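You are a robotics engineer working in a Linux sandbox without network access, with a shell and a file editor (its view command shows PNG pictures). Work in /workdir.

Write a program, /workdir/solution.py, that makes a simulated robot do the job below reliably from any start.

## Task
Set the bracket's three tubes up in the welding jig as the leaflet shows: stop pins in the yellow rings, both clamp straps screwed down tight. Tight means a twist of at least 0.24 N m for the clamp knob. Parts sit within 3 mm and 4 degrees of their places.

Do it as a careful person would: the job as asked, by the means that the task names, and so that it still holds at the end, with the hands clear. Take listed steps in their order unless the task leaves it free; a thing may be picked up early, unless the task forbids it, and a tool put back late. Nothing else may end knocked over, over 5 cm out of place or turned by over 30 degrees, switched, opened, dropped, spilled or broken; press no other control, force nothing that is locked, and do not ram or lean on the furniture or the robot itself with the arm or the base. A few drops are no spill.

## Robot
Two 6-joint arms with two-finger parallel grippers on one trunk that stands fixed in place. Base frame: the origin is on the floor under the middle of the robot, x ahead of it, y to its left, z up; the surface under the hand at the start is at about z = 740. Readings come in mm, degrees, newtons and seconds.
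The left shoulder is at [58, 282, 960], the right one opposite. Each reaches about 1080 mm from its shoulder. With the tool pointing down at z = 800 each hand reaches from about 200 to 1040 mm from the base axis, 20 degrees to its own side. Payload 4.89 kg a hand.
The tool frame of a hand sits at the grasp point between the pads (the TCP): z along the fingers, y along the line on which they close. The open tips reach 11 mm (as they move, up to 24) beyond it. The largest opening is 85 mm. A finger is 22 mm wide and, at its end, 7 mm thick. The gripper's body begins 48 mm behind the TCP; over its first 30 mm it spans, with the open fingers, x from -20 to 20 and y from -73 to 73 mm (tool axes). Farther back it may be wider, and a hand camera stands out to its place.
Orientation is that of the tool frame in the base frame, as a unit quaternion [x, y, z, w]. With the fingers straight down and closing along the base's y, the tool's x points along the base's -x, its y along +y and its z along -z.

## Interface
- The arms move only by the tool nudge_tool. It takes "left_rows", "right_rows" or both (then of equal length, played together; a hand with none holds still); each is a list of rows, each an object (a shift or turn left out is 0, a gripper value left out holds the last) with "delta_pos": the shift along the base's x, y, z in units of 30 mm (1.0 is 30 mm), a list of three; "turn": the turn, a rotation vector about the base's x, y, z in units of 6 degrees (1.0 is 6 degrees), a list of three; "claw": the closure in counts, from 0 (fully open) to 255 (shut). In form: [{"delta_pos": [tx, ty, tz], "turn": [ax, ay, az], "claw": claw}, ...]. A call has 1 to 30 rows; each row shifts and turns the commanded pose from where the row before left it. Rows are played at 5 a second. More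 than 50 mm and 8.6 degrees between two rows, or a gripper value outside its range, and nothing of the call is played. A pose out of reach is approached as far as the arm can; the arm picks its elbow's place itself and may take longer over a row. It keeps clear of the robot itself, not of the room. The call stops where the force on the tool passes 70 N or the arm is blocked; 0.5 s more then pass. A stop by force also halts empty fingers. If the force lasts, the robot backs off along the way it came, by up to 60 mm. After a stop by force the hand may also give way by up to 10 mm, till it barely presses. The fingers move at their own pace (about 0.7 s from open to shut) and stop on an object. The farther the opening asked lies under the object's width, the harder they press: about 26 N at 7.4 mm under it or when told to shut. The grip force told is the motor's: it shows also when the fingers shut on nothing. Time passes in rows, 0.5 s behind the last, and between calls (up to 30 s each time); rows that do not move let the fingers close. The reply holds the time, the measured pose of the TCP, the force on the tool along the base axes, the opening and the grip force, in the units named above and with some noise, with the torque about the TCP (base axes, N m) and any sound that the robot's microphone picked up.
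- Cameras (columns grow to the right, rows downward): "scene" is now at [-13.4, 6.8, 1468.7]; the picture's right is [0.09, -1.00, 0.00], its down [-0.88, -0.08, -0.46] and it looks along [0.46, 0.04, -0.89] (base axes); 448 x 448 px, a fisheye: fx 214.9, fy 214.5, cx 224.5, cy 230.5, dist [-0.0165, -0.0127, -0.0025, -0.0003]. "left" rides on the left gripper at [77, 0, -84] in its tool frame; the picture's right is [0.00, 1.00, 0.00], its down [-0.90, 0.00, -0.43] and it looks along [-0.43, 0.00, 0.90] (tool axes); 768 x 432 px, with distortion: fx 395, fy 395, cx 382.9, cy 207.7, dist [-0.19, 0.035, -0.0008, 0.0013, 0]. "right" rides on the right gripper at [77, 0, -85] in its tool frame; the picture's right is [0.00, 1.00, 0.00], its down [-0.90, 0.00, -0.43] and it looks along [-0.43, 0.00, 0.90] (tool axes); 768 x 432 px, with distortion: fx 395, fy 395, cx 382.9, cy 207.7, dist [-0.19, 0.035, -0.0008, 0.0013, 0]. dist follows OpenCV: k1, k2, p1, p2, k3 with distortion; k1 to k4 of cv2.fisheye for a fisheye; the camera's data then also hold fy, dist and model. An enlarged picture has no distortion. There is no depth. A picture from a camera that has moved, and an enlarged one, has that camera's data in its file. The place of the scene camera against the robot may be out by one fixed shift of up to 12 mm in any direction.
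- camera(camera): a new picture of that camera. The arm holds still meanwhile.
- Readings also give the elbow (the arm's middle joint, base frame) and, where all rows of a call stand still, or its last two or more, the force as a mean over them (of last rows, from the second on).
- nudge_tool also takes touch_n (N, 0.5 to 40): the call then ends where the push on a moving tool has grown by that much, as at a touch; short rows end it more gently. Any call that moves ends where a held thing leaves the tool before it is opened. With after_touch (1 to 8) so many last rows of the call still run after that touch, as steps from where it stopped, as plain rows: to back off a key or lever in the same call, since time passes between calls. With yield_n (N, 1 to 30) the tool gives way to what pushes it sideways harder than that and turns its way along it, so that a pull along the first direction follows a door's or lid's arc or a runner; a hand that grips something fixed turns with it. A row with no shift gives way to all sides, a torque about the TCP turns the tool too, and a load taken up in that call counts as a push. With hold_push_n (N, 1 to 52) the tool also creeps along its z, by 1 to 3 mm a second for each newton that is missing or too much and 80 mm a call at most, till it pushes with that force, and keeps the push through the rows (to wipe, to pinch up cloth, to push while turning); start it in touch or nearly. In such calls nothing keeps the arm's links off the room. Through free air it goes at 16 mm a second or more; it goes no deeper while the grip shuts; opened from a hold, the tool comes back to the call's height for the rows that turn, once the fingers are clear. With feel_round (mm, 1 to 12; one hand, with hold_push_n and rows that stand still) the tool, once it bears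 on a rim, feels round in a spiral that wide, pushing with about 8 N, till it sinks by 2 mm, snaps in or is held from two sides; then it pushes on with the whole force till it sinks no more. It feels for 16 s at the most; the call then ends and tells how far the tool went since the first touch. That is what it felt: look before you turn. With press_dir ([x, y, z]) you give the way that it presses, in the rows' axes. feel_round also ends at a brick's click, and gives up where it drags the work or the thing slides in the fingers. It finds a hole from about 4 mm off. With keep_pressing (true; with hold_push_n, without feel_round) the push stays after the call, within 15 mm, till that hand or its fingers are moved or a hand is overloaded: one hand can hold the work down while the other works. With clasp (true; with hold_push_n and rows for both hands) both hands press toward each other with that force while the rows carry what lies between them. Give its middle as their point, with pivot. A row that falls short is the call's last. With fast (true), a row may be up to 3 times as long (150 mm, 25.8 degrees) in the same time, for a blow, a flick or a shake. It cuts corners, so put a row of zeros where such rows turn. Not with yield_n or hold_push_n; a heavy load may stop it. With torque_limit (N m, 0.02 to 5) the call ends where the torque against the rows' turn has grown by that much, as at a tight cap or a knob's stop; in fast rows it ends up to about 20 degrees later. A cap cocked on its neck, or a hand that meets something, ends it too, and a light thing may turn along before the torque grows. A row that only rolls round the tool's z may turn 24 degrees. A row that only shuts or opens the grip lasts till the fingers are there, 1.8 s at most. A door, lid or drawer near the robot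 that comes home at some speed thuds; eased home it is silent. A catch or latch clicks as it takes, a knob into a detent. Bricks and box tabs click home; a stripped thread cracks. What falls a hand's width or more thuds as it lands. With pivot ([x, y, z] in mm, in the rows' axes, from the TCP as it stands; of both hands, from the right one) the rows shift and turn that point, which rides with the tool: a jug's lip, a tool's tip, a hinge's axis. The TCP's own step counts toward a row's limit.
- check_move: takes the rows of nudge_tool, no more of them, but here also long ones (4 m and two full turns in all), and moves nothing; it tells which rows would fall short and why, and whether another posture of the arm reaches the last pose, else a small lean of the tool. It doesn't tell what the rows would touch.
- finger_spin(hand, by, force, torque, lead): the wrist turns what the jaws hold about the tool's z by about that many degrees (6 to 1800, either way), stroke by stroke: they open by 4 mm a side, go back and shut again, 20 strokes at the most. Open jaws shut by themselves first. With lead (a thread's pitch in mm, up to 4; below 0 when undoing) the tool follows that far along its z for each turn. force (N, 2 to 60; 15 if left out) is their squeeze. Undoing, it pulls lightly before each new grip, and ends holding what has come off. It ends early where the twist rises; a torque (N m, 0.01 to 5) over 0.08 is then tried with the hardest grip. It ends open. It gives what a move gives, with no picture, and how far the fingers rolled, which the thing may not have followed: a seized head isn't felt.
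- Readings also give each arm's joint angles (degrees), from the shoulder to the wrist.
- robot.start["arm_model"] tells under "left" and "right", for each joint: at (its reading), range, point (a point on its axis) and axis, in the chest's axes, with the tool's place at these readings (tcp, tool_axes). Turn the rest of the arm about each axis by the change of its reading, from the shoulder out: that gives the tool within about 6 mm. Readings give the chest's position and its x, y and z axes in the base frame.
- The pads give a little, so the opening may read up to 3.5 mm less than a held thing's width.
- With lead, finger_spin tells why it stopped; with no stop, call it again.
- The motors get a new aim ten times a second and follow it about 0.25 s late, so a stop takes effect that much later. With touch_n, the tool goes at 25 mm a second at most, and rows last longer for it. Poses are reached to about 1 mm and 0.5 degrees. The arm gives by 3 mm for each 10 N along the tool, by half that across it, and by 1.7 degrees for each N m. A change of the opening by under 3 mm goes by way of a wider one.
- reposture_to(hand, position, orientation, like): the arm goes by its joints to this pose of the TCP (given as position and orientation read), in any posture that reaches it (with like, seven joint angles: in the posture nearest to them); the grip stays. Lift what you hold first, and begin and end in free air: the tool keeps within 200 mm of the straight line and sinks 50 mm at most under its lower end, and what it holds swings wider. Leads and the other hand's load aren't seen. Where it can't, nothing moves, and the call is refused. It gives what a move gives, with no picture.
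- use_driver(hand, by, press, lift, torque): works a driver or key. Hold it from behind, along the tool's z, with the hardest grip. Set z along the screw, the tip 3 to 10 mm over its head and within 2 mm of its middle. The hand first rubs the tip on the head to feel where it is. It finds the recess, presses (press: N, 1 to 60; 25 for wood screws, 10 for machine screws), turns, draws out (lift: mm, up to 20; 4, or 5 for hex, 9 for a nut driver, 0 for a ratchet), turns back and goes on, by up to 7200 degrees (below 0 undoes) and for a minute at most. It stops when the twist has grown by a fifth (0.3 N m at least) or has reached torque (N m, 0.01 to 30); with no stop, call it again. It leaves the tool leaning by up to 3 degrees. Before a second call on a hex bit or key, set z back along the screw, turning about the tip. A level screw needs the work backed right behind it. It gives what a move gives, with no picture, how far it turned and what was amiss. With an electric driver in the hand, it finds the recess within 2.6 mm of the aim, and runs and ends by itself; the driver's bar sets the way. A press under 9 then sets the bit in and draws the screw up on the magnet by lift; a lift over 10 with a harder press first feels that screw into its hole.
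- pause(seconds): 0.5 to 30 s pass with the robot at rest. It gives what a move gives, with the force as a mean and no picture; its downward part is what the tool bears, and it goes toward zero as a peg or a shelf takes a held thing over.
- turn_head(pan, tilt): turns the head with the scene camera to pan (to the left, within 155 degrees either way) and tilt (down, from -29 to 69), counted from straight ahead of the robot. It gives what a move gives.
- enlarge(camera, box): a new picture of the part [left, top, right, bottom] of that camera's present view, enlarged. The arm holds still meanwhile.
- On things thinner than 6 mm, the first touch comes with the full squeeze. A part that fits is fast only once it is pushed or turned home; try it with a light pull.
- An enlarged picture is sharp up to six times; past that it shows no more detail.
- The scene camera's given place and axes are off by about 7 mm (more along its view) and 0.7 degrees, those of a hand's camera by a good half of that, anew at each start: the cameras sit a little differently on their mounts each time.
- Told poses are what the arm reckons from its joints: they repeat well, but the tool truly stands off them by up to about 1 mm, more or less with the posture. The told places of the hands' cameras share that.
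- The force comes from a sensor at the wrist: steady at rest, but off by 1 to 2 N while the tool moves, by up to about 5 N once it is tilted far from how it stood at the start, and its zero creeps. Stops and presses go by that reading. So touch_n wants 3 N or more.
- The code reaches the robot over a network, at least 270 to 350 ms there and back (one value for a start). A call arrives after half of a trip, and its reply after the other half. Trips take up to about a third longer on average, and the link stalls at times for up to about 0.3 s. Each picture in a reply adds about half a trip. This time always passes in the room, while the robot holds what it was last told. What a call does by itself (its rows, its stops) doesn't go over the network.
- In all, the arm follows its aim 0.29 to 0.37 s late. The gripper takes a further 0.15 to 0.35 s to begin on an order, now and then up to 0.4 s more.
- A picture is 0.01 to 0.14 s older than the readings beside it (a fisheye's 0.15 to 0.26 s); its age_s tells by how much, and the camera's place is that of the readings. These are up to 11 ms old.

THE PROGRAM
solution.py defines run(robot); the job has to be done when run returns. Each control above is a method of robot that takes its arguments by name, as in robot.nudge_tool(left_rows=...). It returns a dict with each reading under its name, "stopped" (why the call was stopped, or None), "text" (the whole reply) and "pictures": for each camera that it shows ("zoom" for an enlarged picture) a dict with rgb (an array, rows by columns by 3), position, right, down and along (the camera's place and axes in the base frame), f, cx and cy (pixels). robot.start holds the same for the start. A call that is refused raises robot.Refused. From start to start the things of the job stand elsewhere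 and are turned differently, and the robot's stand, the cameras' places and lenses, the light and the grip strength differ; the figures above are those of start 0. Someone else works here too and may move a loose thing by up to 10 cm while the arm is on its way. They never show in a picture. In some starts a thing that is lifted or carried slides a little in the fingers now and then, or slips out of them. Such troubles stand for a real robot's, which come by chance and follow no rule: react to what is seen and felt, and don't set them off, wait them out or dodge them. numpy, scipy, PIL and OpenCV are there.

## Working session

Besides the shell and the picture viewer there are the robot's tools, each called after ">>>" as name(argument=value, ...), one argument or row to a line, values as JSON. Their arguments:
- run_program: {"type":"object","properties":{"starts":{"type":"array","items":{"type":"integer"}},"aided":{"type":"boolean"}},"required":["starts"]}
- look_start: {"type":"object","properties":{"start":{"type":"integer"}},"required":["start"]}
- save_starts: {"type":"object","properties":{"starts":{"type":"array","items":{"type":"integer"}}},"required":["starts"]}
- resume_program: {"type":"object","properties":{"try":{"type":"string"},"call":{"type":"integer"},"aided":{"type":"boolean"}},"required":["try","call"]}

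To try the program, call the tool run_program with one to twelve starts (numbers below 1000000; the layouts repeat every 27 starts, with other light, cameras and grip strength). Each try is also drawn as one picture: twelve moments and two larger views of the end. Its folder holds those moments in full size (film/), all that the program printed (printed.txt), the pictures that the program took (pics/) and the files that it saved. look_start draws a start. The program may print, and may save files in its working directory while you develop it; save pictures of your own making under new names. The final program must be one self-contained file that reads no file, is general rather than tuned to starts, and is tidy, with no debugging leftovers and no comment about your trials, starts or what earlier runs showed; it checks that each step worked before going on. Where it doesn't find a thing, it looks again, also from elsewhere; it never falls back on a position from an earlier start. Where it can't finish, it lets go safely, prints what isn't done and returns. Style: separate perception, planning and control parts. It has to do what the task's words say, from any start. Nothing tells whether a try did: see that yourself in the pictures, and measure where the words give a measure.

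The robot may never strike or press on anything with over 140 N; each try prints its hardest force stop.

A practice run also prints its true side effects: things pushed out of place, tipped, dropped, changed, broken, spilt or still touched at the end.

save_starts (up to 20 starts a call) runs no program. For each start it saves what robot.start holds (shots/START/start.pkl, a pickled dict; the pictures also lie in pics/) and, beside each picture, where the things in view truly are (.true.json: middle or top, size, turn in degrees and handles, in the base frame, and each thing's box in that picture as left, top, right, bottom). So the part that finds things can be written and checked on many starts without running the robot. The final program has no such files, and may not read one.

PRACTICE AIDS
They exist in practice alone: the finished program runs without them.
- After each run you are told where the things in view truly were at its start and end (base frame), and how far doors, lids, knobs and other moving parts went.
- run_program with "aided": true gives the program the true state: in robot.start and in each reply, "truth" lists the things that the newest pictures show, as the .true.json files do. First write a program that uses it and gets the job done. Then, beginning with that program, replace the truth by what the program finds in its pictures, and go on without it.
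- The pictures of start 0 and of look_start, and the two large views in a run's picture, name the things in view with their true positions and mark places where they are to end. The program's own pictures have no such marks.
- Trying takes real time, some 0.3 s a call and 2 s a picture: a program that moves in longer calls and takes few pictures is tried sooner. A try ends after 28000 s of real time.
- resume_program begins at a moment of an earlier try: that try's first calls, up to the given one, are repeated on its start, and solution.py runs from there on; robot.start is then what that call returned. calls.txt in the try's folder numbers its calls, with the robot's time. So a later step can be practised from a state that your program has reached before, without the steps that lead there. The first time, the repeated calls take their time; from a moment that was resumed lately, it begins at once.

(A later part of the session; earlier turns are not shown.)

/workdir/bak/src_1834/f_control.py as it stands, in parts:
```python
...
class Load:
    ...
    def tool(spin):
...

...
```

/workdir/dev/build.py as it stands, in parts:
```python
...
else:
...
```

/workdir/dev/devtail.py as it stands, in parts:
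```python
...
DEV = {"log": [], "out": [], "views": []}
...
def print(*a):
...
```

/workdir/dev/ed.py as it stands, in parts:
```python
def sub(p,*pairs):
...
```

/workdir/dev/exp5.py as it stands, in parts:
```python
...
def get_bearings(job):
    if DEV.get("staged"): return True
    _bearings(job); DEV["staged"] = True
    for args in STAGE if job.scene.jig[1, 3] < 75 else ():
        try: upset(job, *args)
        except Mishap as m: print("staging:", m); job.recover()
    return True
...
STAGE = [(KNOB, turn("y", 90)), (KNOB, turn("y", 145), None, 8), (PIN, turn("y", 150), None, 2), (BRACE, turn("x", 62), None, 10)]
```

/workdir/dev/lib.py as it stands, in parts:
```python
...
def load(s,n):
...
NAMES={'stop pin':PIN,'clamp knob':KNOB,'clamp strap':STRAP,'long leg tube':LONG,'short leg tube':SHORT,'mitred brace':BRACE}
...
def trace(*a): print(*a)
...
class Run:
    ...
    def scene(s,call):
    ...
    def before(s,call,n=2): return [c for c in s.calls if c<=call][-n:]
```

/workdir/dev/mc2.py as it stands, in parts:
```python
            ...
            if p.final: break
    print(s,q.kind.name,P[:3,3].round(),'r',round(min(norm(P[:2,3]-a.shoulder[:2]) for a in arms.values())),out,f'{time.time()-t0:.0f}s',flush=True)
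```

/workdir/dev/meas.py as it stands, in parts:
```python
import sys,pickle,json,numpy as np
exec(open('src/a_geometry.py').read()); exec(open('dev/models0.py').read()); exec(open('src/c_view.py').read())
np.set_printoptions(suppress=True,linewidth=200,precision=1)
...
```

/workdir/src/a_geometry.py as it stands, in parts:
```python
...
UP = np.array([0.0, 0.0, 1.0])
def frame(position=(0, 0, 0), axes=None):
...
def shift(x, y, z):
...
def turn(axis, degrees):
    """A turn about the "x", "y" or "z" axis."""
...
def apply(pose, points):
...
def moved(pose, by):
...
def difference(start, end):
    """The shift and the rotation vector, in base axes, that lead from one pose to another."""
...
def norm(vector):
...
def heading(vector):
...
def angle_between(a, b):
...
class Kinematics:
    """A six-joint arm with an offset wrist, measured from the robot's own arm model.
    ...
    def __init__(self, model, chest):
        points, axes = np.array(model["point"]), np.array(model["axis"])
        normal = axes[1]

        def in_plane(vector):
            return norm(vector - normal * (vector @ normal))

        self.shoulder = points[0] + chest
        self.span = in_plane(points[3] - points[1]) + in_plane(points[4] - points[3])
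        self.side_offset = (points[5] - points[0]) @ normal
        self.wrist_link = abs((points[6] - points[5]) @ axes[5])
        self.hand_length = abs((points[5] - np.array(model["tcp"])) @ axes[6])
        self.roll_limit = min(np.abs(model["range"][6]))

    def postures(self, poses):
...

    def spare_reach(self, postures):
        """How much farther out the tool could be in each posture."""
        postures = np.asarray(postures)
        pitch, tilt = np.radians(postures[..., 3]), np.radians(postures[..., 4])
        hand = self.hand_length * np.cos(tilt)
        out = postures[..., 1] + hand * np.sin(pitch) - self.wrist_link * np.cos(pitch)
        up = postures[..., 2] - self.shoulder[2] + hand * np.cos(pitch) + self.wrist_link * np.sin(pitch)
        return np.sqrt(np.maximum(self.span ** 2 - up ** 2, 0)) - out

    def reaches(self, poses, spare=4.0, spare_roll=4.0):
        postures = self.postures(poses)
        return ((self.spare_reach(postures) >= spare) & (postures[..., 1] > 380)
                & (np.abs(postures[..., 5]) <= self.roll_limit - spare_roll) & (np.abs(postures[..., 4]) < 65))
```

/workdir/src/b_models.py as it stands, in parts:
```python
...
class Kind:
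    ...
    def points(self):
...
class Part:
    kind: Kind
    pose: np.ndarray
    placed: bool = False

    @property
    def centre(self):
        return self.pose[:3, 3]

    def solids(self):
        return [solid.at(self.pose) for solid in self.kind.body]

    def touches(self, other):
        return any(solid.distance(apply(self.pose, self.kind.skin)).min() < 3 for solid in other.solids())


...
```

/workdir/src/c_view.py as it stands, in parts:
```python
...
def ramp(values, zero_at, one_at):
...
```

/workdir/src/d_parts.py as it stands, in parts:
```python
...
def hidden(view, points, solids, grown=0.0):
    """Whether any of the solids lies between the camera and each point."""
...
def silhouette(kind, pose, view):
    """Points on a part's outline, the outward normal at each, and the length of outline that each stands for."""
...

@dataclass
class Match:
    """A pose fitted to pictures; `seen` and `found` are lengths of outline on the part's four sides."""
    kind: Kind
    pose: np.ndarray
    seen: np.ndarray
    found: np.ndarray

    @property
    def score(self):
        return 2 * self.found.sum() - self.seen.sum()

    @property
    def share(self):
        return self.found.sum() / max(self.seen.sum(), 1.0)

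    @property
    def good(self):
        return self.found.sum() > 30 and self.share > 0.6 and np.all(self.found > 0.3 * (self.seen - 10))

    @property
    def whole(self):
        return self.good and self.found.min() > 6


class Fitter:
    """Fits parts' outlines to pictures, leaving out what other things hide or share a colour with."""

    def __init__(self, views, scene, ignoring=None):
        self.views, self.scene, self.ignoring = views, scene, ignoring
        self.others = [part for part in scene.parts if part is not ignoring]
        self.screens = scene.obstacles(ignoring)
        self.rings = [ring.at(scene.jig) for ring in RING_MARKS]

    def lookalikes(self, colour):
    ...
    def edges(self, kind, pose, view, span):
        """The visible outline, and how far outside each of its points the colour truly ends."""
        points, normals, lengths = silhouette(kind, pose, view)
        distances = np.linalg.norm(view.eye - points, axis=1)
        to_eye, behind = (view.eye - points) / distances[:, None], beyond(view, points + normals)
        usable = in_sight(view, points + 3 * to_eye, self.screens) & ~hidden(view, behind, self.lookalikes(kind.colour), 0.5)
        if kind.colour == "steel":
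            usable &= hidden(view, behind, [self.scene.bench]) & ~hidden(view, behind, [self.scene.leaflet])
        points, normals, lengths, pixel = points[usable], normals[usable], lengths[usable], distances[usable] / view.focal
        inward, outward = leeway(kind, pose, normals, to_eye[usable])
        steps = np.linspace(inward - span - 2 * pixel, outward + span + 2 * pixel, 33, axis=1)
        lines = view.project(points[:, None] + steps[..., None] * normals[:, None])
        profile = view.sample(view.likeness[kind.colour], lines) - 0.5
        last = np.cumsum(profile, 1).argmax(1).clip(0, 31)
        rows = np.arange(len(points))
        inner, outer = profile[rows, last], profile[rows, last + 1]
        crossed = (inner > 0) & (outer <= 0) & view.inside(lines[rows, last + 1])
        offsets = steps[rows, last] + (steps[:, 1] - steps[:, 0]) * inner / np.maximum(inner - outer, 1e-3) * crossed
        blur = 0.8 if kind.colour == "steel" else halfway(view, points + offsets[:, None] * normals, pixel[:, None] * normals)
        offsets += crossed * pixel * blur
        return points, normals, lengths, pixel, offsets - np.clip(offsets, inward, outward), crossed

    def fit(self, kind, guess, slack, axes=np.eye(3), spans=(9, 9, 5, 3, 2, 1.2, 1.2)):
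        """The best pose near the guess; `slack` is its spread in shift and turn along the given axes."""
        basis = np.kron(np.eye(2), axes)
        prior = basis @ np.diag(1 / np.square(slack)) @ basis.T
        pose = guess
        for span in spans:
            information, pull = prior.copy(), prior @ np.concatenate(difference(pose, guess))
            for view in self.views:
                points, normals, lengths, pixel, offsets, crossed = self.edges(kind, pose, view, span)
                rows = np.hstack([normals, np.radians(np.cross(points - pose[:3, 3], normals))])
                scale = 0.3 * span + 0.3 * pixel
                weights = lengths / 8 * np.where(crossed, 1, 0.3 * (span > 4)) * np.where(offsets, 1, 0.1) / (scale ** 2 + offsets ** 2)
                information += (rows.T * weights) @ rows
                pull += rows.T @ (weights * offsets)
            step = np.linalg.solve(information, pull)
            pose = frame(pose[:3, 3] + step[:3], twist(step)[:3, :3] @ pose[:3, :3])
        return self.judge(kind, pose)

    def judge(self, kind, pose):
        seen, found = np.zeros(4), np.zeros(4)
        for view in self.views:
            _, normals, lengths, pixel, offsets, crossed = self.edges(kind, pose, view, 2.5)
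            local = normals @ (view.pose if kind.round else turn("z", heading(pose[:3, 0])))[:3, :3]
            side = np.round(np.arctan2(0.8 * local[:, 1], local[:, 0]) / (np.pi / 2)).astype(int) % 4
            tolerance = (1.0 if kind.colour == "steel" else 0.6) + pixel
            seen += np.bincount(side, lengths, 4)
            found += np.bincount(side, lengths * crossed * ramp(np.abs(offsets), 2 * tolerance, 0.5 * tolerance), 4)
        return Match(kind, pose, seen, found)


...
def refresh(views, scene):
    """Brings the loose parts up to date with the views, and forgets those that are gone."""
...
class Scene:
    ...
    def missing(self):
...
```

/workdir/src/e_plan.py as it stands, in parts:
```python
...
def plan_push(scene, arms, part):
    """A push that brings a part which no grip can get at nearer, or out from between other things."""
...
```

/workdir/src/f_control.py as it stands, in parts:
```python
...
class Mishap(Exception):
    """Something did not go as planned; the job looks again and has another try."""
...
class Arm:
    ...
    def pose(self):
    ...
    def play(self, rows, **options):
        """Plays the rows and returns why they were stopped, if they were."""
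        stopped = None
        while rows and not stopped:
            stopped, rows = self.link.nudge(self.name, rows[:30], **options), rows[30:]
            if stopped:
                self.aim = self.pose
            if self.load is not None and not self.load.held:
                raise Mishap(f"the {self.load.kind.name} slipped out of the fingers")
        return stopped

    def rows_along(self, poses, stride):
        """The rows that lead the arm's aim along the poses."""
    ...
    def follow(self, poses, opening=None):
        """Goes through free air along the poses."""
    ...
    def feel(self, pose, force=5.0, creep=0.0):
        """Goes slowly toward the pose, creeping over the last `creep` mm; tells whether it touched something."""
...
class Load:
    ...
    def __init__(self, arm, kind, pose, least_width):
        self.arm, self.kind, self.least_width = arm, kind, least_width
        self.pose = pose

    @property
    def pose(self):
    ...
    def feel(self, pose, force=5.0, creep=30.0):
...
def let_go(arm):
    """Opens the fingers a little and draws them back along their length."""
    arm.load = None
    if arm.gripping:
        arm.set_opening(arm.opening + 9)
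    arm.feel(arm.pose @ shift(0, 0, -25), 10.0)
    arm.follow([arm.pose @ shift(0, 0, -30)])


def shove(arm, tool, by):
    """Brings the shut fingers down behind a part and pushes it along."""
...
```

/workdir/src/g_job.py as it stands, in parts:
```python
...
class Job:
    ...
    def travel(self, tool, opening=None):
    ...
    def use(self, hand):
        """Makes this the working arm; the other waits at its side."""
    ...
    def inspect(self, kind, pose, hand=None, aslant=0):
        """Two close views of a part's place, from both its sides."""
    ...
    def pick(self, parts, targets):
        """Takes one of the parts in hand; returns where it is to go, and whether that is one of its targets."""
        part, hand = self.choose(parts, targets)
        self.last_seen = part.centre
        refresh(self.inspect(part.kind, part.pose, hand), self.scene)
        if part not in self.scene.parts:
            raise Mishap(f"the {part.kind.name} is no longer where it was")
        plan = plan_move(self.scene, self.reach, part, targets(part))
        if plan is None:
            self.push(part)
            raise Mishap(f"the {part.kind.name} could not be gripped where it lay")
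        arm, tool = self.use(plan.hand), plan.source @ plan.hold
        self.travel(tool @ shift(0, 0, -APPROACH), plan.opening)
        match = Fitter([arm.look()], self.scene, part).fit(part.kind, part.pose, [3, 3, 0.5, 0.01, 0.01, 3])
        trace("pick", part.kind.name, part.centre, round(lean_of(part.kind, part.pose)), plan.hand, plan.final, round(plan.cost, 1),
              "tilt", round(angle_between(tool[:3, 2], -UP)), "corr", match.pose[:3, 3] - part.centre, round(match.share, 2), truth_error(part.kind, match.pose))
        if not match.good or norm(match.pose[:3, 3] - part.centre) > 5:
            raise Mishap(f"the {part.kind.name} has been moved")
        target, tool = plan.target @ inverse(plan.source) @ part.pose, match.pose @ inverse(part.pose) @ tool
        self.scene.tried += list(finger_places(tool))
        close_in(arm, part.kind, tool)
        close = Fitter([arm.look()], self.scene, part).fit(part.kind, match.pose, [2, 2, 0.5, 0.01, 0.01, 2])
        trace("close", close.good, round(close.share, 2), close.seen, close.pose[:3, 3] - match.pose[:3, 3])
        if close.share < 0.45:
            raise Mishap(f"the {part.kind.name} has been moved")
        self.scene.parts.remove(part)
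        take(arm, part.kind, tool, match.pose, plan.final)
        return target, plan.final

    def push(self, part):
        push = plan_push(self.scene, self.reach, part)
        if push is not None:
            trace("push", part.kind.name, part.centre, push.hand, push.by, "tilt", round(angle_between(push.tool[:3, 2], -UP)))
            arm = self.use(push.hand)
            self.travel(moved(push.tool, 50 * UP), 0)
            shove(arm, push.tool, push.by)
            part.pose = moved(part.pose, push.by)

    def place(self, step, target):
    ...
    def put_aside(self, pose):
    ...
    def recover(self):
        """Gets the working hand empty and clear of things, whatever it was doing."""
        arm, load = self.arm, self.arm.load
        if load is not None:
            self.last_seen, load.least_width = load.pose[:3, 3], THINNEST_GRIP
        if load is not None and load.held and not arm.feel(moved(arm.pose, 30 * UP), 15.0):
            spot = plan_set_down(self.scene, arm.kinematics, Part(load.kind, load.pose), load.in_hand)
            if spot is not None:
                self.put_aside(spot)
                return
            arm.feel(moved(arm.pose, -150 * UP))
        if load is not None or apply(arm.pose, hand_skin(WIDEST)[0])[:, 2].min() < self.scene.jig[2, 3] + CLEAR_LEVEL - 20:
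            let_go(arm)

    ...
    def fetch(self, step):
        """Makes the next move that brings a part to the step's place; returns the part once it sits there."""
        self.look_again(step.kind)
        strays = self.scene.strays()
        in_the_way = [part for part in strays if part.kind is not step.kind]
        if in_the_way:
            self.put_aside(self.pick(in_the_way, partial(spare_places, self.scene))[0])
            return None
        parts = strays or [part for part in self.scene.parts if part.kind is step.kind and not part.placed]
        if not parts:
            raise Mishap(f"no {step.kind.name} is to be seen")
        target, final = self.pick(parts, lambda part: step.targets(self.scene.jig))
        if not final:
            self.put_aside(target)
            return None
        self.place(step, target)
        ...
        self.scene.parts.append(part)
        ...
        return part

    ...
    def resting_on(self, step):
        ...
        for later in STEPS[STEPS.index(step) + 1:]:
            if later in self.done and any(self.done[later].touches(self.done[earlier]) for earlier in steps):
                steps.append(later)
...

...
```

```bash
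cd /workdir && cat dev/ed.py && python - <<'E'
exec(open('dev/ed.py').read())
sub('src/a_geometry.py',
'''        self.span = in_plane(points[3] - points[1]) + in_plane(points[4] - points[3])
''','''        self.upper_arm, self.forearm = in_plane(points[3] - points[1]), in_plane(points[4] - points[3])
''',
'''        self.roll_limit = min(np.abs(model["range"][6]))
''','''        self.bend_limit, self.roll_limit = model["range"][4][1], min(np.abs(model["range"][6]))
''',
'''    def spare_reach(self, postures):
        """How much farther out the tool could be in each posture."""
        postures = np.asarray(postures)
''','''    def wrist(self, postures):
        """How far out from the shoulder, and how far above it, the forearm ends in each posture."""
        postures = np.asarray(postures)
''',
'''        return np.sqrt(np.maximum(self.span ** 2 - up ** 2, 0)) - out

    def reaches(self, poses, spare=4.0, spare_roll=4.0):
        postures = self.postures(poses)
        return ((self.spare_reach(postures) >= spare) & (postures[..., 1] > 380)
                & (np.abs(postures[..., 5]) <= self.roll_limit - spare_roll) & (np.abs(postures[..., 4]) < 65))
''','''        return out, up

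    def spare_reach(self, postures):
        """How much farther out the tool could be in each posture."""
        out, up = self.wrist(postures)
        return np.sqrt(np.maximum((self.upper_arm + self.forearm) ** 2 - up ** 2, 0)) - out

    def wrist_bend(self, postures):
        """The angle of the joint at the forearm's end."""
        out, up = self.wrist(postures)
        distance = np.hypot(out, up)
        cosine = (self.forearm ** 2 + distance ** 2 - self.upper_arm ** 2) / (2 * self.forearm * distance)
        return np.degrees(np.arctan2(out, up) + np.arccos(np.clip(cosine, -1, 1))) - postures[..., 3]

    def reaches(self, poses, spare=4.0, spare_roll=4.0):
        postures = self.postures(poses)
        return ((self.spare_reach(postures) >= spare) & (postures[..., 1] > 380) & (np.abs(postures[..., 4]) < 65)
                & (self.wrist_bend(postures) < self.bend_limit - 6) & (np.abs(postures[..., 5]) <= self.roll_limit - spare_roll))
''')
E
python - <<'E'
exec(open('/workdir/dev/lib.py').read())
for d in ('022_start2','022_start1','021_start4'):
    st,log=pickle.load(open(f'/workdir/runs/{d}/log.pkl','rb'))
    for h in ('left','right'):
        k=Kinematics(st['arm_model'][h],np.array(st['chest position']))
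        P=np.array([frame(o[h+'_position'],Rotation.from_quat(o[h+'_orientation']).as_matrix()) for _,_,o in log if h+'_position' in o])
        J=np.array([o[h+'_joint angles'] for _,_,o in log if h+'_position' in o])
        e=k.wrist_bend(k.postures(P))-J[:,4]
        print(d,h,e.min(),e.max(),J.min(0),J.max(0))
E
```

```text
def sub(p,*pairs):
    p='/workdir/src/'+p; s=open(p).read()
    for a,b in zip(pairs[::2],pairs[1::2]):
        assert s.count(a)==1,(p,s.count(a),a)
        s=s.replace(a,b)
    open(p,'w').write(s)Traceback (most recent call last):
  File "<stdin>", line 2, in <module>
  File "<string>", line 2, in sub
FileNotFoundError: [Errno 2] No such file or directory: '/workdir/src/src/a_geometry.py'
Traceback (most recent call last):
  File "<stdin>", line 8, in <module>
AttributeError: 'Kinematics' object has no attribute 'wrist_bend'. Did you mean: 'wrist_link'?
```

```bash
cd /workdir && cut -c1-230 runs/022_start1/trace.txt | head -90; echo; cut -c1-230 runs/022_start2/trace.txt | head -70
```

```text
[25] jig [813.1 -50.9 755.6] [-0.6 -0.   0.2] leaflet [1008.7 -162.6]
[31] search [724.4 329.4 755.6] [('p pin', [848.0, -254.0, 771.0], 0), ('p pin', [950.0, -208.0, 771.0], 0), ('p pin', [1019.0, -460.0, 771.0], 0), (' knob', [642.0, -345.0, 752.0], 0), (' knob', [669.0, -86.0, 758.0], 0), ('strap
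[36] search [964.4 328.6 755.6] [('p pin', [848.0, -252.0, 771.0], 0), ('p pin', [951.0, -206.0, 771.0], 0), ('p pin', [1019.0, -460.0, 771.0], 0), (' knob', [643.0, -343.0, 752.0], 0), (' knob', [669.0, -86.0, 758.0], 0), ('strap
[41] search [723.1 -50.6 755.6] [('p pin', [849.0, -250.0, 771.0], 0), ('p pin', [951.0, -206.0, 771.0], 0), ('p pin', [1019.0, -460.0, 771.0], 0), (' knob', [644.0, -342.0, 752.0], 0), (' knob', [668.0, -87.0, 757.0], 0), ('strap
[45] search [963.1 -51.4 755.6] [('p pin', [849.0, -250.0, 771.0], 0), ('p pin', [951.0, -204.0, 771.0], 0), ('p pin', [1019.0, -454.0, 771.0], 0), (' knob', [644.0, -342.0, 752.0], 0), (' knob', [668.0, -87.0, 757.0], 0), ('strap
[51] search [ 721.8 -430.6  755.6] [('p pin', [849.0, -250.0, 771.0], 0), ('p pin', [951.0, -204.0, 771.0], 0), ('p pin', [1019.0, -453.0, 771.0], 0), (' knob', [644.0, -341.0, 752.0], 0), (' knob', [670.0, -87.0, 757.0], 0), ('st
[56] search [ 961.8 -431.4  755.6] [('p pin', [850.0, -249.0, 771.0], 0), ('p pin', [952.0, -204.0, 771.0], 0), ('p pin', [1019.0, -452.0, 771.0], 0), (' knob', [644.0, -341.0, 752.0], 0), (' knob', [671.0, -88.0, 757.0], 0), ('st
[77] PRINT upset clamp knob [ 701.5 -500.5  757.6] [-0.9  0.4  0. ] seen [(array([ 699.7, -505.7,  757.5]), array([-0.9,  0.4, -0. ]), 'TRUE-this [ 0.3 -0.3 -0.5] yaw 0 tilt 90')]
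[81] PRINT cannot upset clamp knob
[92] PRINT staging: the right arm did not get where it should (it fell short)
[98] PRINT Trouble: the right arm did not get where it should (it fell short).
[98] == stop pin for the long tube 289.6
[108] pick stop pin [ 951.5 -203.8  771.1] 0 right True 0.6 tilt 10 corr [ 0.1  0.4 -0.2] 0.97 TRUE-this [0.3 0.4 0.6] yaw 0 tilt 0
[112] close True 0.99 [36.1 23.8 35.3 18.7] [ 0.2 -0.   0.1]
[116] in hand True 1.0 [-0.1 -0.1 -0. ] [-0.   0.1  0. ] jig [-0.1  0.6  0.1] TRUE-this [-0.2  0.1  0.4] yaw 0 tilt 0
[119] placed [ 0.2  0.6 -0. ] [ 0.5 -1.3  1.2]
[126] sits stop pin True 0.98 [ 0.5  0.6 -1.7] [0.1 0.  0. ] TRUE-this [0.2 1.3 0.4] yaw 0 tilt 0
[126] == stop pin for the short tube 374.7
[133] pick stop pin [1019.9 -452.3  771.1] 0 right True 1.8 tilt 20 corr [-0.1  0.1 -0.1] 0.99 TRUE-this [0.2 0.2 0.5] yaw 0 tilt 0
[135] close True 1.0 [40.  19.4 39.1 18.4] [-0.   0.1  0.1]
[139] in hand True 1.0 [ 0.1 -0.4  0.1] [-0.1 -0.  -0. ] jig [-0.6  0.2 -0.1] TRUE-this [-0.1 -0.3  0.6] yaw 0 tilt 1
[144] placed [0.4 0.3 0.1] [ 0.1 -0.9  0.3]
[151] sits stop pin True 0.97 [-0.   0.6 -1.8] [-0.1 -0.1 -0. ] TRUE-this [-0.5  0.7  0.4] yaw 0 tilt 0
[151] == long tube 453.4
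[160] search [723.1 -50.6 755.6] [('strap', [763.0, -274.0, 758.0], 0), ('strap', [764.0, -343.0, 754.0], 27), (' tube', [938.0, 238.0, 752.0], 0), (' knob', [699.0, -507.0, 757.0], 0), (' knob', [669.0, -90.0, 752.0], 0), ('p pin
[164] search [963.1 -51.4 755.6] [('strap', [763.0, -274.0, 758.0], 0), ('strap', [764.0, -343.0, 754.0], 27), (' tube', [939.0, 239.0, 752.0], 0), (' knob', [698.0, -506.0, 757.0], 0), (' knob', [669.0, -90.0, 752.0], 0), ('p pin
[168] search [724.4 329.4 755.6] [('strap', [763.0, -274.0, 758.0], 0), ('strap', [764.0, -343.0, 754.0], 27), (' tube', [939.0, 239.0, 752.0], 0), (' knob', [698.0, -506.0, 757.0], 0), (' knob', [669.0, -90.0, 752.0], 0), ('p pin
[176] search [964.4 328.6 755.6] [('strap', [762.0, -276.0, 758.0], 0), ('strap', [762.0, -342.0, 758.0], 0), (' tube', [940.0, 241.0, 752.0], 0), (' knob', [698.0, -506.0, 757.0], 0), (' knob', [669.0, -90.0, 752.0], 0), ('p pin'
[181] search [ 721.8 -430.6  755.6] [('strap', [763.0, -273.0, 758.0], 0), ('strap', [764.0, -340.0, 758.0], 0), (' tube', [938.0, 236.0, 752.0], 0), (' knob', [699.0, -506.0, 758.0], 0), (' knob', [670.0, -89.0, 752.0], 0), ('p p
[186] search [ 961.8 -431.4  755.6] [('strap', [763.0, -273.0, 760.0], 21), ('strap', [763.0, -339.0, 760.0], 19), (' tube', [938.0, 238.0, 752.0], 0), (' knob', [699.0, -506.0, 757.0], 0), (' knob', [669.0, -89.0, 752.0], 0), ('p
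[190] search [723.1 -50.6 755.6] [('strap', [763.0, -274.0, 758.0], 0), ('strap', [763.0, -341.0, 758.0], 0), (' tube', [938.0, 238.0, 752.0], 0), (' knob', [699.0, -506.0, 757.0], 0), (' knob', [669.0, -90.0, 752.0], 0), ('p pin'
[197] pick long tube [721.6 144.1 752.1] 0 right True 2.5 tilt 0 corr [-0.9  0.9 -0. ] 1.0 TRUE-this [0.2 0.1 0.5] yaw -0 tilt 0
[200] close True 0.98 [  0.  101.3   0.  101.4] [ 0.   0.3 -0.5]
[204] in hand True 0.94 [0.6 0.  0.4] [-0.4  0.2  0.2] jig [0.1 0.4 0.6] TRUE-this [-0.   0.5 -0.1] yaw 0 tilt 0
[214] placed [-0.3  0.5 -0.1] [-0.5 -1.8 -1.4]
[221] sits long tube True 0.99 [ 0.4  0.1 -0.4] [ 0.1 -0.2  0. ] TRUE-this [-0.1  0.7  0.4] yaw 0 tilt 0
[221] == short tube 640.3
[228] pick short tube [939.3 240.5 752.1] 0 left True 2.5 tilt 0 corr [0.2 0.3 0. ] 0.99 TRUE-this [-0.6  0.2  0.4] yaw 0 tilt 0
[231] close True 0.88 [  0.  105.8   0.  105.6] [-0.3 -0.1 -0.6]
[235] in hand True 0.93 [-0.  -0.3  0.1] [ 0.1  0.2 -0.1] jig [ 0.  -0.   0.2] TRUE-this [-0.   0.5  0.4] yaw 0 tilt 0
[244] placed [-0.1 -0.4  0.1] [-0.5 -0.4 -2.1]
[251] sits short tube True 0.95 [-1.  -0.3 -0.7] [-1.3 -0.6  0.2] TRUE-this [-0.4 -0.2  0.4] yaw 0 tilt 0
[251] == brace 713.3
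[257] pick brace [770.9 367.6 752.1] 0 left True 2.6 tilt 0 corr [0.6 0.5 0.1] 0.95 TRUE-this [-1.5 -0.1  0.4] yaw -0 tilt 0
[260] close True 0.87 [ 33.8  76.7   1.8 101.7] [-0.3  0.1 -0.5]
[264] in hand True 0.86 [ 0.8 -0.3 -0.3] [0.3 0.5 0.5] jig [0.1 0.3 0.3] TRUE-this [-0.1 -0.6  0.9] yaw -0 tilt 0
[274] placed [-1.2  1.2 -0.7] [-0.3 -0.1  0.3]
[281] sits brace True 0.98 [ 0.  0. -1.] [ 0.1  0.  -0.3] TRUE-this [-0.9  0.3  0.4] yaw 0 tilt 0
[281] == stop pin for the brace 779.6
[285] PRINT Trouble: the stop pin could not be gripped where it lay.
[285] == stop pin for the brace 805.0
[289] PRINT Trouble: the stop pin could not be gripped where it lay.
[289] == stop pin for the brace 842.0
[293] PRINT Trouble: the stop pin could not be gripped where it lay.
[293] == stop pin for the brace 878.7
[297] PRINT Trouble: the stop pin could not be gripped where it lay.
[297] == stop pin for the brace 915.7
[301] PRINT Trouble: the stop pin could not be gripped where it lay.
[301] == stop pin for the brace 952.7
[305] PRINT Trouble: the stop pin could not be gripped where it lay.
[305] == stop pin for the brace 989.6
[309] PRINT Trouble: the stop pin could not be gripped where it lay.
[309] == stop pin for the brace 1026.6
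[313] PRINT Trouble: the stop pin could not be gripped where it lay.
[313] == stop pin for the brace 1063.5
[317] PRINT Trouble: the stop pin could not be gripped where it lay.
[317] == stop pin for the brace 1100.5
[321] PRINT Trouble: the stop pin could not be gripped where it lay.
[321] == stop pin for the brace 1137.5
[325] PRINT Trouble: the stop pin could not be gripped where it lay.
[325] == stop pin for the brace 1174.4
[329] PRINT Trouble: the stop pin could not be gripped where it lay.
[330] PRINT Not done: stop pin for the brace, strap on the long tube, strap on the short tube, knob on the long tube's strap, knob on the short tube's strap.

[25] jig [812.4   0.4 755.9] [-0.4  0.3  1.3] leaflet [1018.2   96.9]
[30] search [721.6 380.3 755.9] [('p pin', [636.0, -280.0, 771.0], 0), ('p pin', [809.0, -373.0, 771.0], 0), ('p pin', [1003.0, -222.0, 771.0], 0), (' knob', [638.0, -87.0, 752.0], 0), (' knob', [653.0, -360.0, 752.0], 0), ('strap
[50] PRINT upset clamp knob [ 673.3 -479.8  757.9] [-0.9  0.3  0. ] seen [(array([ 673.5, -473.9,  757.9]), array([-0.9,  0.3, -0. ]), 'TRUE-this [ 0.5 -1.1 -0.9] yaw 0 tilt 90')]
[56] PRINT staging: the right arm did not get where it should (it fell short)
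[74] PRINT staging: the right arm did not get where it should (it fell short)
[76] PRINT Trouble: the right arm did not get where it should (it fell short).
[78] PRINT Trouble: the right arm did not get where it should (it fell short).
[80] PRINT Trouble: the right arm did not get where it should (it fell short).
[82] PRINT Trouble: the right arm did not get where it should (it fell short).
[84] PRINT Trouble: the right arm did not get where it should (it fell short).
[86] PRINT Trouble: the right arm did not get where it should (it fell short).
[88] PRINT Trouble: the right arm did not get where it should (it fell short).
[90] PRINT Trouble: the right arm did not get where it should (it fell short).
[92] PRINT Trouble: the right arm did not get where it should (it fell short).
[94] PRINT Trouble: the right arm did not get where it should (it fell short).
[96] PRINT Trouble: the right arm did not get where it should (it fell short).
[98] PRINT Trouble: the right arm did not get where it should (it fell short).
[100] PRINT Trouble: the right arm did not get where it should (it fell short).
[102] PRINT Trouble: the right arm did not get where it should (it fell short).
[104] PRINT Trouble: the right arm did not get where it should (it fell short).
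[106] PRINT Trouble: the right arm did not get where it should (it fell short).
[108] PRINT Trouble: the right arm did not get where it should (it fell short).
[110] PRINT Trouble: the right arm did not get where it should (it fell short).
[112] PRINT Trouble: the right arm did not get where it should (it fell short).
[114] PRINT Trouble: the right arm did not get where it should (it fell short).
[116] PRINT Trouble: the right arm did not get where it should (it fell short).
[118] PRINT Trouble: the right arm did not get where it should (it fell short).
[120] PRINT Trouble: the right arm did not get where it should (it fell short).
[122] PRINT Trouble: the right arm did not get where it should (it fell short).
[122] PRINT Not done: stop pin for the long tube, stop pin for the short tube, long tube, short tube, brace, stop pin for the brace, strap on the long tube, strap on the short tube, knob on the long tube's strap, knob on the short
```

```bash
cd /workdir && python - <<'E'
exec(open('dev/ed.py').read())
sub('a_geometry.py',
'''        self.span = in_plane(points[3] - points[1]) + in_plane(points[4] - points[3])
''','''        self.upper_arm, self.forearm = in_plane(points[3] - points[1]), in_plane(points[4] - points[3])
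''',
'''        self.roll_limit = min(np.abs(model["range"][6]))
''','''        self.bend_limit, self.roll_limit = model["range"][4][1], min(np.abs(model["range"][6]))
''',
'''    def spare_reach(self, postures):
        """How much farther out the tool could be in each posture."""
        postures = np.asarray(postures)
''','''    def wrist(self, postures):
        """How far out from the shoulder, and how far above it, the forearm ends in each posture."""
        postures = np.asarray(postures)
''',
'''        return np.sqrt(np.maximum(self.span ** 2 - up ** 2, 0)) - out

    def reaches(self, poses, spare=4.0, spare_roll=4.0):
        postures = self.postures(poses)
        return ((self.spare_reach(postures) >= spare) & (postures[..., 1] > 380)
                & (np.abs(postures[..., 5]) <= self.roll_limit - spare_roll) & (np.abs(postures[..., 4]) < 65))
''','''        return out, up

    def spare_reach(self, postures):
        """How much farther out the tool could be in each posture."""
        out, up = self.wrist(postures)
        return np.sqrt(np.maximum((self.upper_arm + self.forearm) ** 2 - up ** 2, 0)) - out

    def wrist_bend(self, postures):
        """The angle of the joint at the forearm's end."""
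        out, up = self.wrist(postures)
        distance = np.hypot(out, up)
        cosine = (self.forearm ** 2 + distance ** 2 - self.upper_arm ** 2) / (2 * self.forearm * distance)
        return np.degrees(np.arctan2(out, up) + np.arccos(np.clip(cosine, -1, 1))) - postures[..., 3]

    def reaches(self, poses, spare=4.0, spare_roll=4.0):
        postures = self.postures(poses)
        return ((self.spare_reach(postures) >= spare) & (postures[..., 1] > 380) & (np.abs(postures[..., 4]) < 65)
                & (self.wrist_bend(postures) < self.bend_limit - 6) & (np.abs(postures[..., 5]) <= self.roll_limit - spare_roll))
''')
E
grep -n "\.span" src/* dev/*.py | head
python - <<'E'
exec(open('/workdir/dev/lib.py').read())
for d in ('022_start2','022_start1','021_start4'):
    st,log=pickle.load(open(f'/workdir/runs/{d}/log.pkl','rb'))
    for h in ('left','right'):
        k=Kinematics(st['arm_model'][h],np.array(st['chest position']))
        P=np.array([frame(o[h+'_position'],Rotation.from_quat(o[h+'_orientation']).as_matrix()) for _,_,o in log if h+'_position' in o])
        J=np.array([o[h+'_joint angles'] for _,_,o in log if h+'_position' in o])
        e=k.wrist_bend(k.postures(P))-J[:,4]
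        print(d,h,e.min(),e.max(),J.min(0),J.max(0))
E
```

```text
022_start2 left -0.07277815378644448 0.11297423725208233 [ -24.5    0.     0.    26.8   55.7   80.9 -155.5] [ 31.1  57.6   0.   99.4 154.6 106.2  92.5]
022_start2 right -0.15222671588441017 0.1809780551383966 [ -24.4    0.     0.    23.6   54.    80.  -155.4] [ 29.1  71.8   0.  147.  273.5 153.8  79.8]
022_start1 left -0.2694831763393637 0.21774055138961046 [ -24.5    0.     0.    21.5   56.3   57.3 -160.7] [ 40.9  73.3   0.   99.3 151.9 110.2 170.9]
022_start1 right -0.3022094421264967 0.29055801116403757 [ -24.5    0.1    0.    13.7   49.1   41.7 -168.6] [ 50.6  79.9   0.  141.6 272.7 119.1 163.8]
021_start4 left -0.2628400698785356 0.17502357897889453 [ -24.6    0.2    0.    21.7   56.2   74.6 -164.9] [ 39.   65.4   0.   99.1 152.2 120.7 170.9]
021_start4 right -0.30023198328778733 0.19794242353626146 [ -24.6   -0.1    0.    16.6   76.8   55.6 -167.4] [ 39.2  73.7   0.  100.7 155.5 109.  165.5]
```

```bash
cd /workdir && python - <<'E'
exec(open('dev/ed.py').read())
sub('d_parts.py',
'''    """A pose fitted to pictures; `seen` and `found` are lengths of outline on the part's four sides."""
    kind: Kind
    pose: np.ndarray
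    seen: np.ndarray
    found: np.ndarray

    @property
    def score(self):
        return 2 * self.found.sum() - self.seen.sum()
''','''    """A pose fitted to pictures, with lengths of outline on the part's four sides.

    `seen` could have shown, `found` did show, and `unbacked` is steel against the floor, which looks much the same.
    """
    kind: Kind
    pose: np.ndarray
    seen: np.ndarray
    found: np.ndarray
    unbacked: np.ndarray

    @property
    def score(self):
        return 2 * self.found.sum() - self.seen.sum() - 0.2 * self.unbacked.sum()
''',
'''        return self.good and self.found.min() > 6
''','''        return self.good and (self.found > 6).sum() >= 3 and (self.found + self.unbacked).min() > 6
''',
'''class Fitter:
''','''@dataclass
class Edges:
    """Points on a visible outline, and how far outside each of them the part's colour truly ends."""
    points: np.ndarray
    normals: np.ndarray
    lengths: np.ndarray
    unbacked: np.ndarray
    pixel: np.ndarray
    offsets: np.ndarray
    crossed: np.ndarray


class Fitter:
''',
'''        """The visible outline, and how far outside each of its points the colour truly ends."""
        points, normals, lengths = silhouette(kind, pose, view)
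''','''        points, normals, lengths = silhouette(kind, pose, view)
''',
'''            usable &= hidden(view, behind, [self.scene.bench]) & ~hidden(view, behind, [self.scene.leaflet])
        points, normals, lengths, pixel = points[usable], normals[usable], lengths[usable], distances[usable] / view.focal
''','''            usable &= ~hidden(view, behind, [self.scene.leaflet])
        points, normals, lengths, pixel = points[usable], normals[usable], lengths[usable], distances[usable] / view.focal
        backed = hidden(view, behind[usable], [self.scene.bench]) | (kind.colour != "steel")
''',
'''        return points, normals, lengths, pixel, offsets - np.clip(offsets, inward, outward), crossed
''','''        return Edges(points, normals, lengths * backed, lengths * ~backed, pixel,
                     offsets - np.clip(offsets, inward, outward), crossed)
''',
'''                points, normals, lengths, pixel, offsets, crossed = self.edges(kind, pose, view, span)
                rows = np.hstack([normals, np.radians(np.cross(points - pose[:3, 3], normals))])
                scale = 0.3 * span + 0.3 * pixel
                weights = lengths / 8 * np.where(crossed, 1, 0.3 * (span > 4)) * np.where(offsets, 1, 0.1) / (scale ** 2 + offsets ** 2)
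                information += (rows.T * weights) @ rows
                pull += rows.T @ (weights * offsets)
''','''                edges = self.edges(kind, pose, view, span)
                rows = np.hstack([edges.normals, np.radians(np.cross(edges.points - pose[:3, 3], edges.normals))])
                trust = np.where(edges.crossed, 1, 0.3 * (span > 4)) * np.where(edges.offsets, 1, 0.1)
                weights = trust * edges.lengths / 8 / ((0.3 * span + 0.3 * edges.pixel) ** 2 + edges.offsets ** 2)
                information += (rows.T * weights) @ rows
                pull += rows.T @ (weights * edges.offsets)
''',
'''        seen, found = np.zeros(4), np.zeros(4)
        for view in self.views:
            _, normals, lengths, pixel, offsets, crossed = self.edges(kind, pose, view, 2.5)
            local = normals @ (view.pose if kind.round else turn("z", heading(pose[:3, 0])))[:3, :3]
            side = np.round(np.arctan2(0.8 * local[:, 1], local[:, 0]) / (np.pi / 2)).astype(int) % 4
            tolerance = (1.0 if kind.colour == "steel" else 0.6) + pixel
            seen += np.bincount(side, lengths, 4)
            found += np.bincount(side, lengths * crossed * ramp(np.abs(offsets), 2 * tolerance, 0.5 * tolerance), 4)
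        return Match(kind, pose, seen, found)
''','''        totals = np.zeros((3, 4))
        for view in self.views:
            edges = self.edges(kind, pose, view, 2.5)
            local = edges.normals @ (view.pose if kind.round else turn("z", heading(pose[:3, 0])))[:3, :3]
            side = np.round(np.arctan2(0.8 * local[:, 1], local[:, 0]) / (np.pi / 2)).astype(int) % 4
            tolerance = (1.0 if kind.colour == "steel" else 0.6) + edges.pixel
            found = edges.lengths * edges.crossed * ramp(np.abs(edges.offsets), 2 * tolerance, 0.5 * tolerance)
            totals += [np.bincount(side, lengths, 4) for lengths in (edges.lengths, found, edges.unbacked)]
        return Match(kind, pose, *totals)
''')
sub('b_models.py','''    placed: bool = False
''','''    placed: bool = False
    in_the_way: bool = False
''',
'''    def touches(self, other):
        return any(solid.distance(apply(self.pose, self.kind.skin)).min() < 3 for solid in other.solids())
''','''    def gap_to(self, other):
        return min(solid.distance(apply(self.pose, self.kind.skin)).min() for solid in other.solids())
''')
sub('f_control.py',
'''            if self.load is not None and not self.load.held:
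                raise Mishap(f"the {self.load.kind.name} slipped out of the fingers")
        return stopped
''','''            if self.load is not None and not self.load.held:
                raise Mishap(f"the {self.load.kind.name} slipped out of the fingers")
        return stopped
''',
'''            if stopped:
                self.aim = self.pose
            if self.load''','''            if stopped or (not rows and norm(difference(self.pose, self.aim)[0]) > 8):
                self.aim = self.pose
            if self.load''',
'''        self.arm, self.kind, self.least_width = arm, kind, least_width
        self.pose = pose
''','''        self.arm, self.kind, self.least_width = arm, kind, least_width
        self.pose = self.origin = pose
''',
'''    arm.feel(arm.pose @ shift(0, 0, -25), 10.0)
    arm.follow([arm.pose @ shift(0, 0, -30)])
''','''    arm.feel(arm.pose @ shift(0, 0, -25), 10.0)
    arm.play(arm.rows_along([arm.pose @ shift(0, 0, -30)], 40) + [{}])
''')
sub('g_job.py',
'''            self.push(part)
            raise Mishap''','''            self.make_room(part)
            raise Mishap''',
'''    def push(self, part):
        push = plan_push(self.scene, self.reach, part)
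        if push is not None:
            trace("push", part.kind.name, part.centre, push.hand, push.by, "tilt", round(angle_between(push.tool[:3, 2], -UP)))
            arm = self.use(push.hand)
            self.travel(moved(push.tool, 50 * UP), 0)
            shove(arm, push.tool, push.by)
            part.pose = moved(part.pose, push.by)
''','''    def make_room(self, part):
        """Pushes a part to where it can be gripped; failing that, notes that its loose neighbours have to go."""
        push = plan_push(self.scene, self.reach, part)
        if push is None:
            for other in self.scene.parts:
                other.in_the_way |= other is not part and not other.placed and part.gap_to(other) < 35
            return
        trace("push", part.kind.name, part.centre, push.hand, push.by, "tilt", round(angle_between(push.tool[:3, 2], -UP)))
        arm = self.use(push.hand)
        self.travel(moved(push.tool, 50 * UP), 0)
        shove(arm, push.tool, push.by)
        part.pose = moved(part.pose, push.by)
''',
'''            if spot is not None:
                self.put_aside(spot)
                return
            arm.feel(moved(arm.pose, -150 * UP))
        if load is not None or apply''','''            self.put_aside(load.origin if spot is None else spot)
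        elif load is not None or apply''',
'''        in_the_way = [part for part in strays if part.kind is not step.kind]
''','''        in_the_way = [part for part in self.scene.parts if part.in_the_way or (part in strays and part.kind is not step.kind)]
''',
'''any(self.done[later].touches(self.done[earlier]) for earlier in steps)''','''any(self.done[later].gap_to(self.done[earlier]) < 3 for earlier in steps)''')
E
grep -n "edges(\|touches" src/* dev/*.py | head -20; cat dev/p1.py
```

```text
src/d_parts.py:134:    def edges(self, kind, pose, view, span):
src/d_parts.py:165:                edges = self.edges(kind, pose, view, span)
src/d_parts.py:178:            edges = self.edges(kind, pose, view, 2.5)
dev/p2.py:23:            pts,nor,ln,px,off,cr=F.edges(k,m.pose,v,2.5)
dev/q1.py:7:    F=Fitter([v],sc,part); pts,n,l,px,off,cr=F.edges(LONG,part.pose,v,2.5)
dev/q4.py:9:            pts,n,l,px,off,cr=F.edges(k,P,v,5)
dev/q5.py:8:    F=Fitter([v],sc); F.screens=[]; pts,n,l,px,off,cr=F.edges(k,P,v,2.5)
dev/q6.py:13:        pts,n,l,px,off,cr=F.edges(k,m.pose,v,2.5)
exec(open('/workdir/dev/lib.py').read())
ims=[]
for s in (0,4,6,10,14,24):
    TR=[t for c in ('scene','right','left') for t in json.load(open(f'shots/{s}/pics/000_{c}.true.json'))['things']]
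    t0=time.time(); v,j,p=load(s,'rc0'); sc=Scene(j)
    Lf=find_leaflet([load(s,n)[0] for n in ('rc0','rc1','rc2','rw0')],j); t1=time.time()
    print(s,'leaflet',None if Lf is None else (apply(inverse(j),Lf[:3,3]),heading(Lf[:3,0])),round(t1-t0,1))
    if Lf is not None: sc.leaflet=LEAFLET.at(Lf)
    for h in 'rl':
        V=[load(s,h+n)[0] for n in ('w0','w1')]; discover(V,sc)
    print('  time',round(time.time()-t1,1),'missing',[k.name for k in sc.missing()])
    for q in sc.parts: print('   ',err(q,TR))
    for n in ('rw0','lw0'):
        v=load(s,n)[0]; im=big(v,1); wire(im,v,sc.leaflet)
        for q in sc.parts: draw(im,v,q.kind,q.pose)
        ims.append(im)
    pickle.dump([(KINDS.index(q.kind),q.pose) for q in sc.parts]+[Lf],open(f'dev/scene{s}.pkl','wb'))
tile(ims[4:12],2)
```

```bash
cd /workdir && sed -i 's/pts,n,l,px,off,cr=F.edges(\(.*\),2.5)/E=F.edges(\1,2.5); pts,n,l,px,off,cr=E.points,E.normals,E.lengths,E.pixel,E.offsets,E.crossed/' dev/q5.py dev/q6.py && cat > dev/replay.py <<'E'
"""replays the first search of runs: how many look pairs until all parts are known, and their errors"""
exec(open('/workdir/dev/lib.py').read())
for d in sorted(glob.glob('/workdir/runs/'+sys.argv[1])):
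    R=Run(d); L=open(d+'/trace.txt').read().splitlines(); ends=[]
    for l in L:
        if ' == ' in l or 'PRINT' in l: break
        if ' search ' in l: ends.append(int(l[1:l.index(']')]))
    sc=R.scene(R.before(ends[0])[0]); sc.parts=[]; out=[]; t0=time.time()
    for e in ends:
        V=[R.view(c) for c in R.before(e)]; refresh(V,sc); out.append(len(sc.parts))
        if not sc.missing(): break
    TR={}
    for i in R.info[:R.calls.index(R.before(ends[-1])[-1])+1]:
        for t in i['truth'] or []: TR[(t['name'],tuple(np.round(np.array(t['centre'])/20)))]=t
    bad=[]
    for p in sc.parts:
        c=[t for t in TR.values() if NAMES.get(t['name']) is p.kind]
        e=min([norm(np.array(t['centre'])[:2]-p.centre[:2]) for t in c],default=-1)
        if e>8: bad.append((p.kind.name,p.centre,round(e)))
    print(d.split('/')[-1],len(ends),'->',out,[k.name for k in sc.missing()],bad,f'{time.time()-t0:.0f}s',flush=True)
E
python dev/replay.py '022_*' & python dev/replay.py '021_*'; wait; python dev/replay.py '020_*' & python dev/replay.py '019_*'; wait
```

```text
022_start1 6 -> [10] [] [] 4s
021_start10 2 -> [8, 10] [] [('clamp strap', array([ 756.5, -364.2,  763.3]), 15), ('clamp knob', array([ 651.3, -478.4,  758.2]), 8)] 6s
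022_start16 2 -> [9, 10] [] [] 4s
021_start16 2 -> [9, 10] [] [] 4s
022_start2 1 -> [10] [] [] 3s
021_start22 3 -> [8, 9, 10] [] [] 6s
021_start24 3 -> [5, 7, 10] [] [] 5s
021_start25 3 -> [4, 4, 10] [] [] 5s
021_start4 3 -> [6, 8, 10] [] [] 6s
021_start7 2 -> [6, 10] [] [] 5s
021_start9 4 -> [7, 8, 9, 10] [] [] 8s
019_start12 3 -> [3, 8, 10] [] [] 7s
020_start10 3 -> [7, 9, 10] [] [] 7s
019_start13 3 -> [5, 5, 10] [] [] 5s
020_start14 6 -> [3, 6, 9, 9, 9, 10] [] [] 9s
019_start15 4 -> [4, 4, 9, 10] [] [] 8s
020_start21 2 -> [7, 10] [] [('clamp strap', array([ 687.9, -319.8,  744.2]), 13)] 6s
019_start20 3 -> [9, 8, 10] [] [] 6s
020_start24 3 -> [6, 7, 10] [] [] 5s
019_start23 4 -> [3, 6, 10] [] [] 6s
020_start26 4 -> [5, 6, 9, 10] [] [] 7s
019_start25 3 -> [4, 4, 10] [] [] 5s
020_start3 2 -> [8, 10] [] [] 5s
020_start5 3 -> [9, 9, 10] [] [] 6s
020_start8 3 -> [4, 6, 10] [] [] 6s
```

```bash
cd /workdir && cat > dev/exp6.py <<'E'


# ---- experiment: the first grip of each kind counts as impossible, which brings on a push
_plan_move = plan_move
def plan_move(scene, arms, part, targets):
    import inspect
    if inspect.stack()[1].function == "pick" and part.kind not in DEV.setdefault("pushed", []):
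        DEV["pushed"].append(part.kind); return None
    return _plan_move(scene, arms, part, targets)
E
python - <<'E'
s=open('/workdir/dev/exp5.py').read()
s=s.replace('for args in STAGE if job.scene.jig[1, 3] < 75 else ():','for args in STAGE if job.scene.jig[1, 3] < 25 else ():')
open('/workdir/dev/exp5.py','w').write(s)
s=open('/workdir/dev/exp6.py').read()
s=s.replace('if inspect.stack()[1].function == "pick"','if scene.jig[1, 3] > 25 and inspect.stack()[1].function == "pick"')
open('/workdir/dev/exp6.py','w').write(s)
import pickle,numpy as np
JI=pickle.load(open('/workdir/dev/jigs.pkl','rb'))
for s in range(27):
    J=JI[s]; J=J[:3,3] if np.ndim(J)==2 else J
    print(s,np.round(J[:2]),end='; ')
E
python dev/build.py dev/exp5.py dev/exp6.py
```

```text
0 [865 -47]; 1 [809 -43]; 2 [806  -7]; 3 [810  -6]; 4 [809 -49]; 5 [811  54]; 6 [809  48]; 7 [813 -52]; 8 [863 107]; 9 [814  48]; 10 [820 -42]; 11 [905  93]; 12 [814  96]; 13 [855  49]; 14 [862  46]; 15 [856  46]; 16 [804  97]; 17 [815  -2]; 18 [804 -46]; 19 [800  -5]; 20 [811   2]; 21 [810  -4]; 22 [814  51]; 23 [858 -47]; 24 [861 -46]; 25 [863   1]; 26 [858  55]; 2107 lines
```

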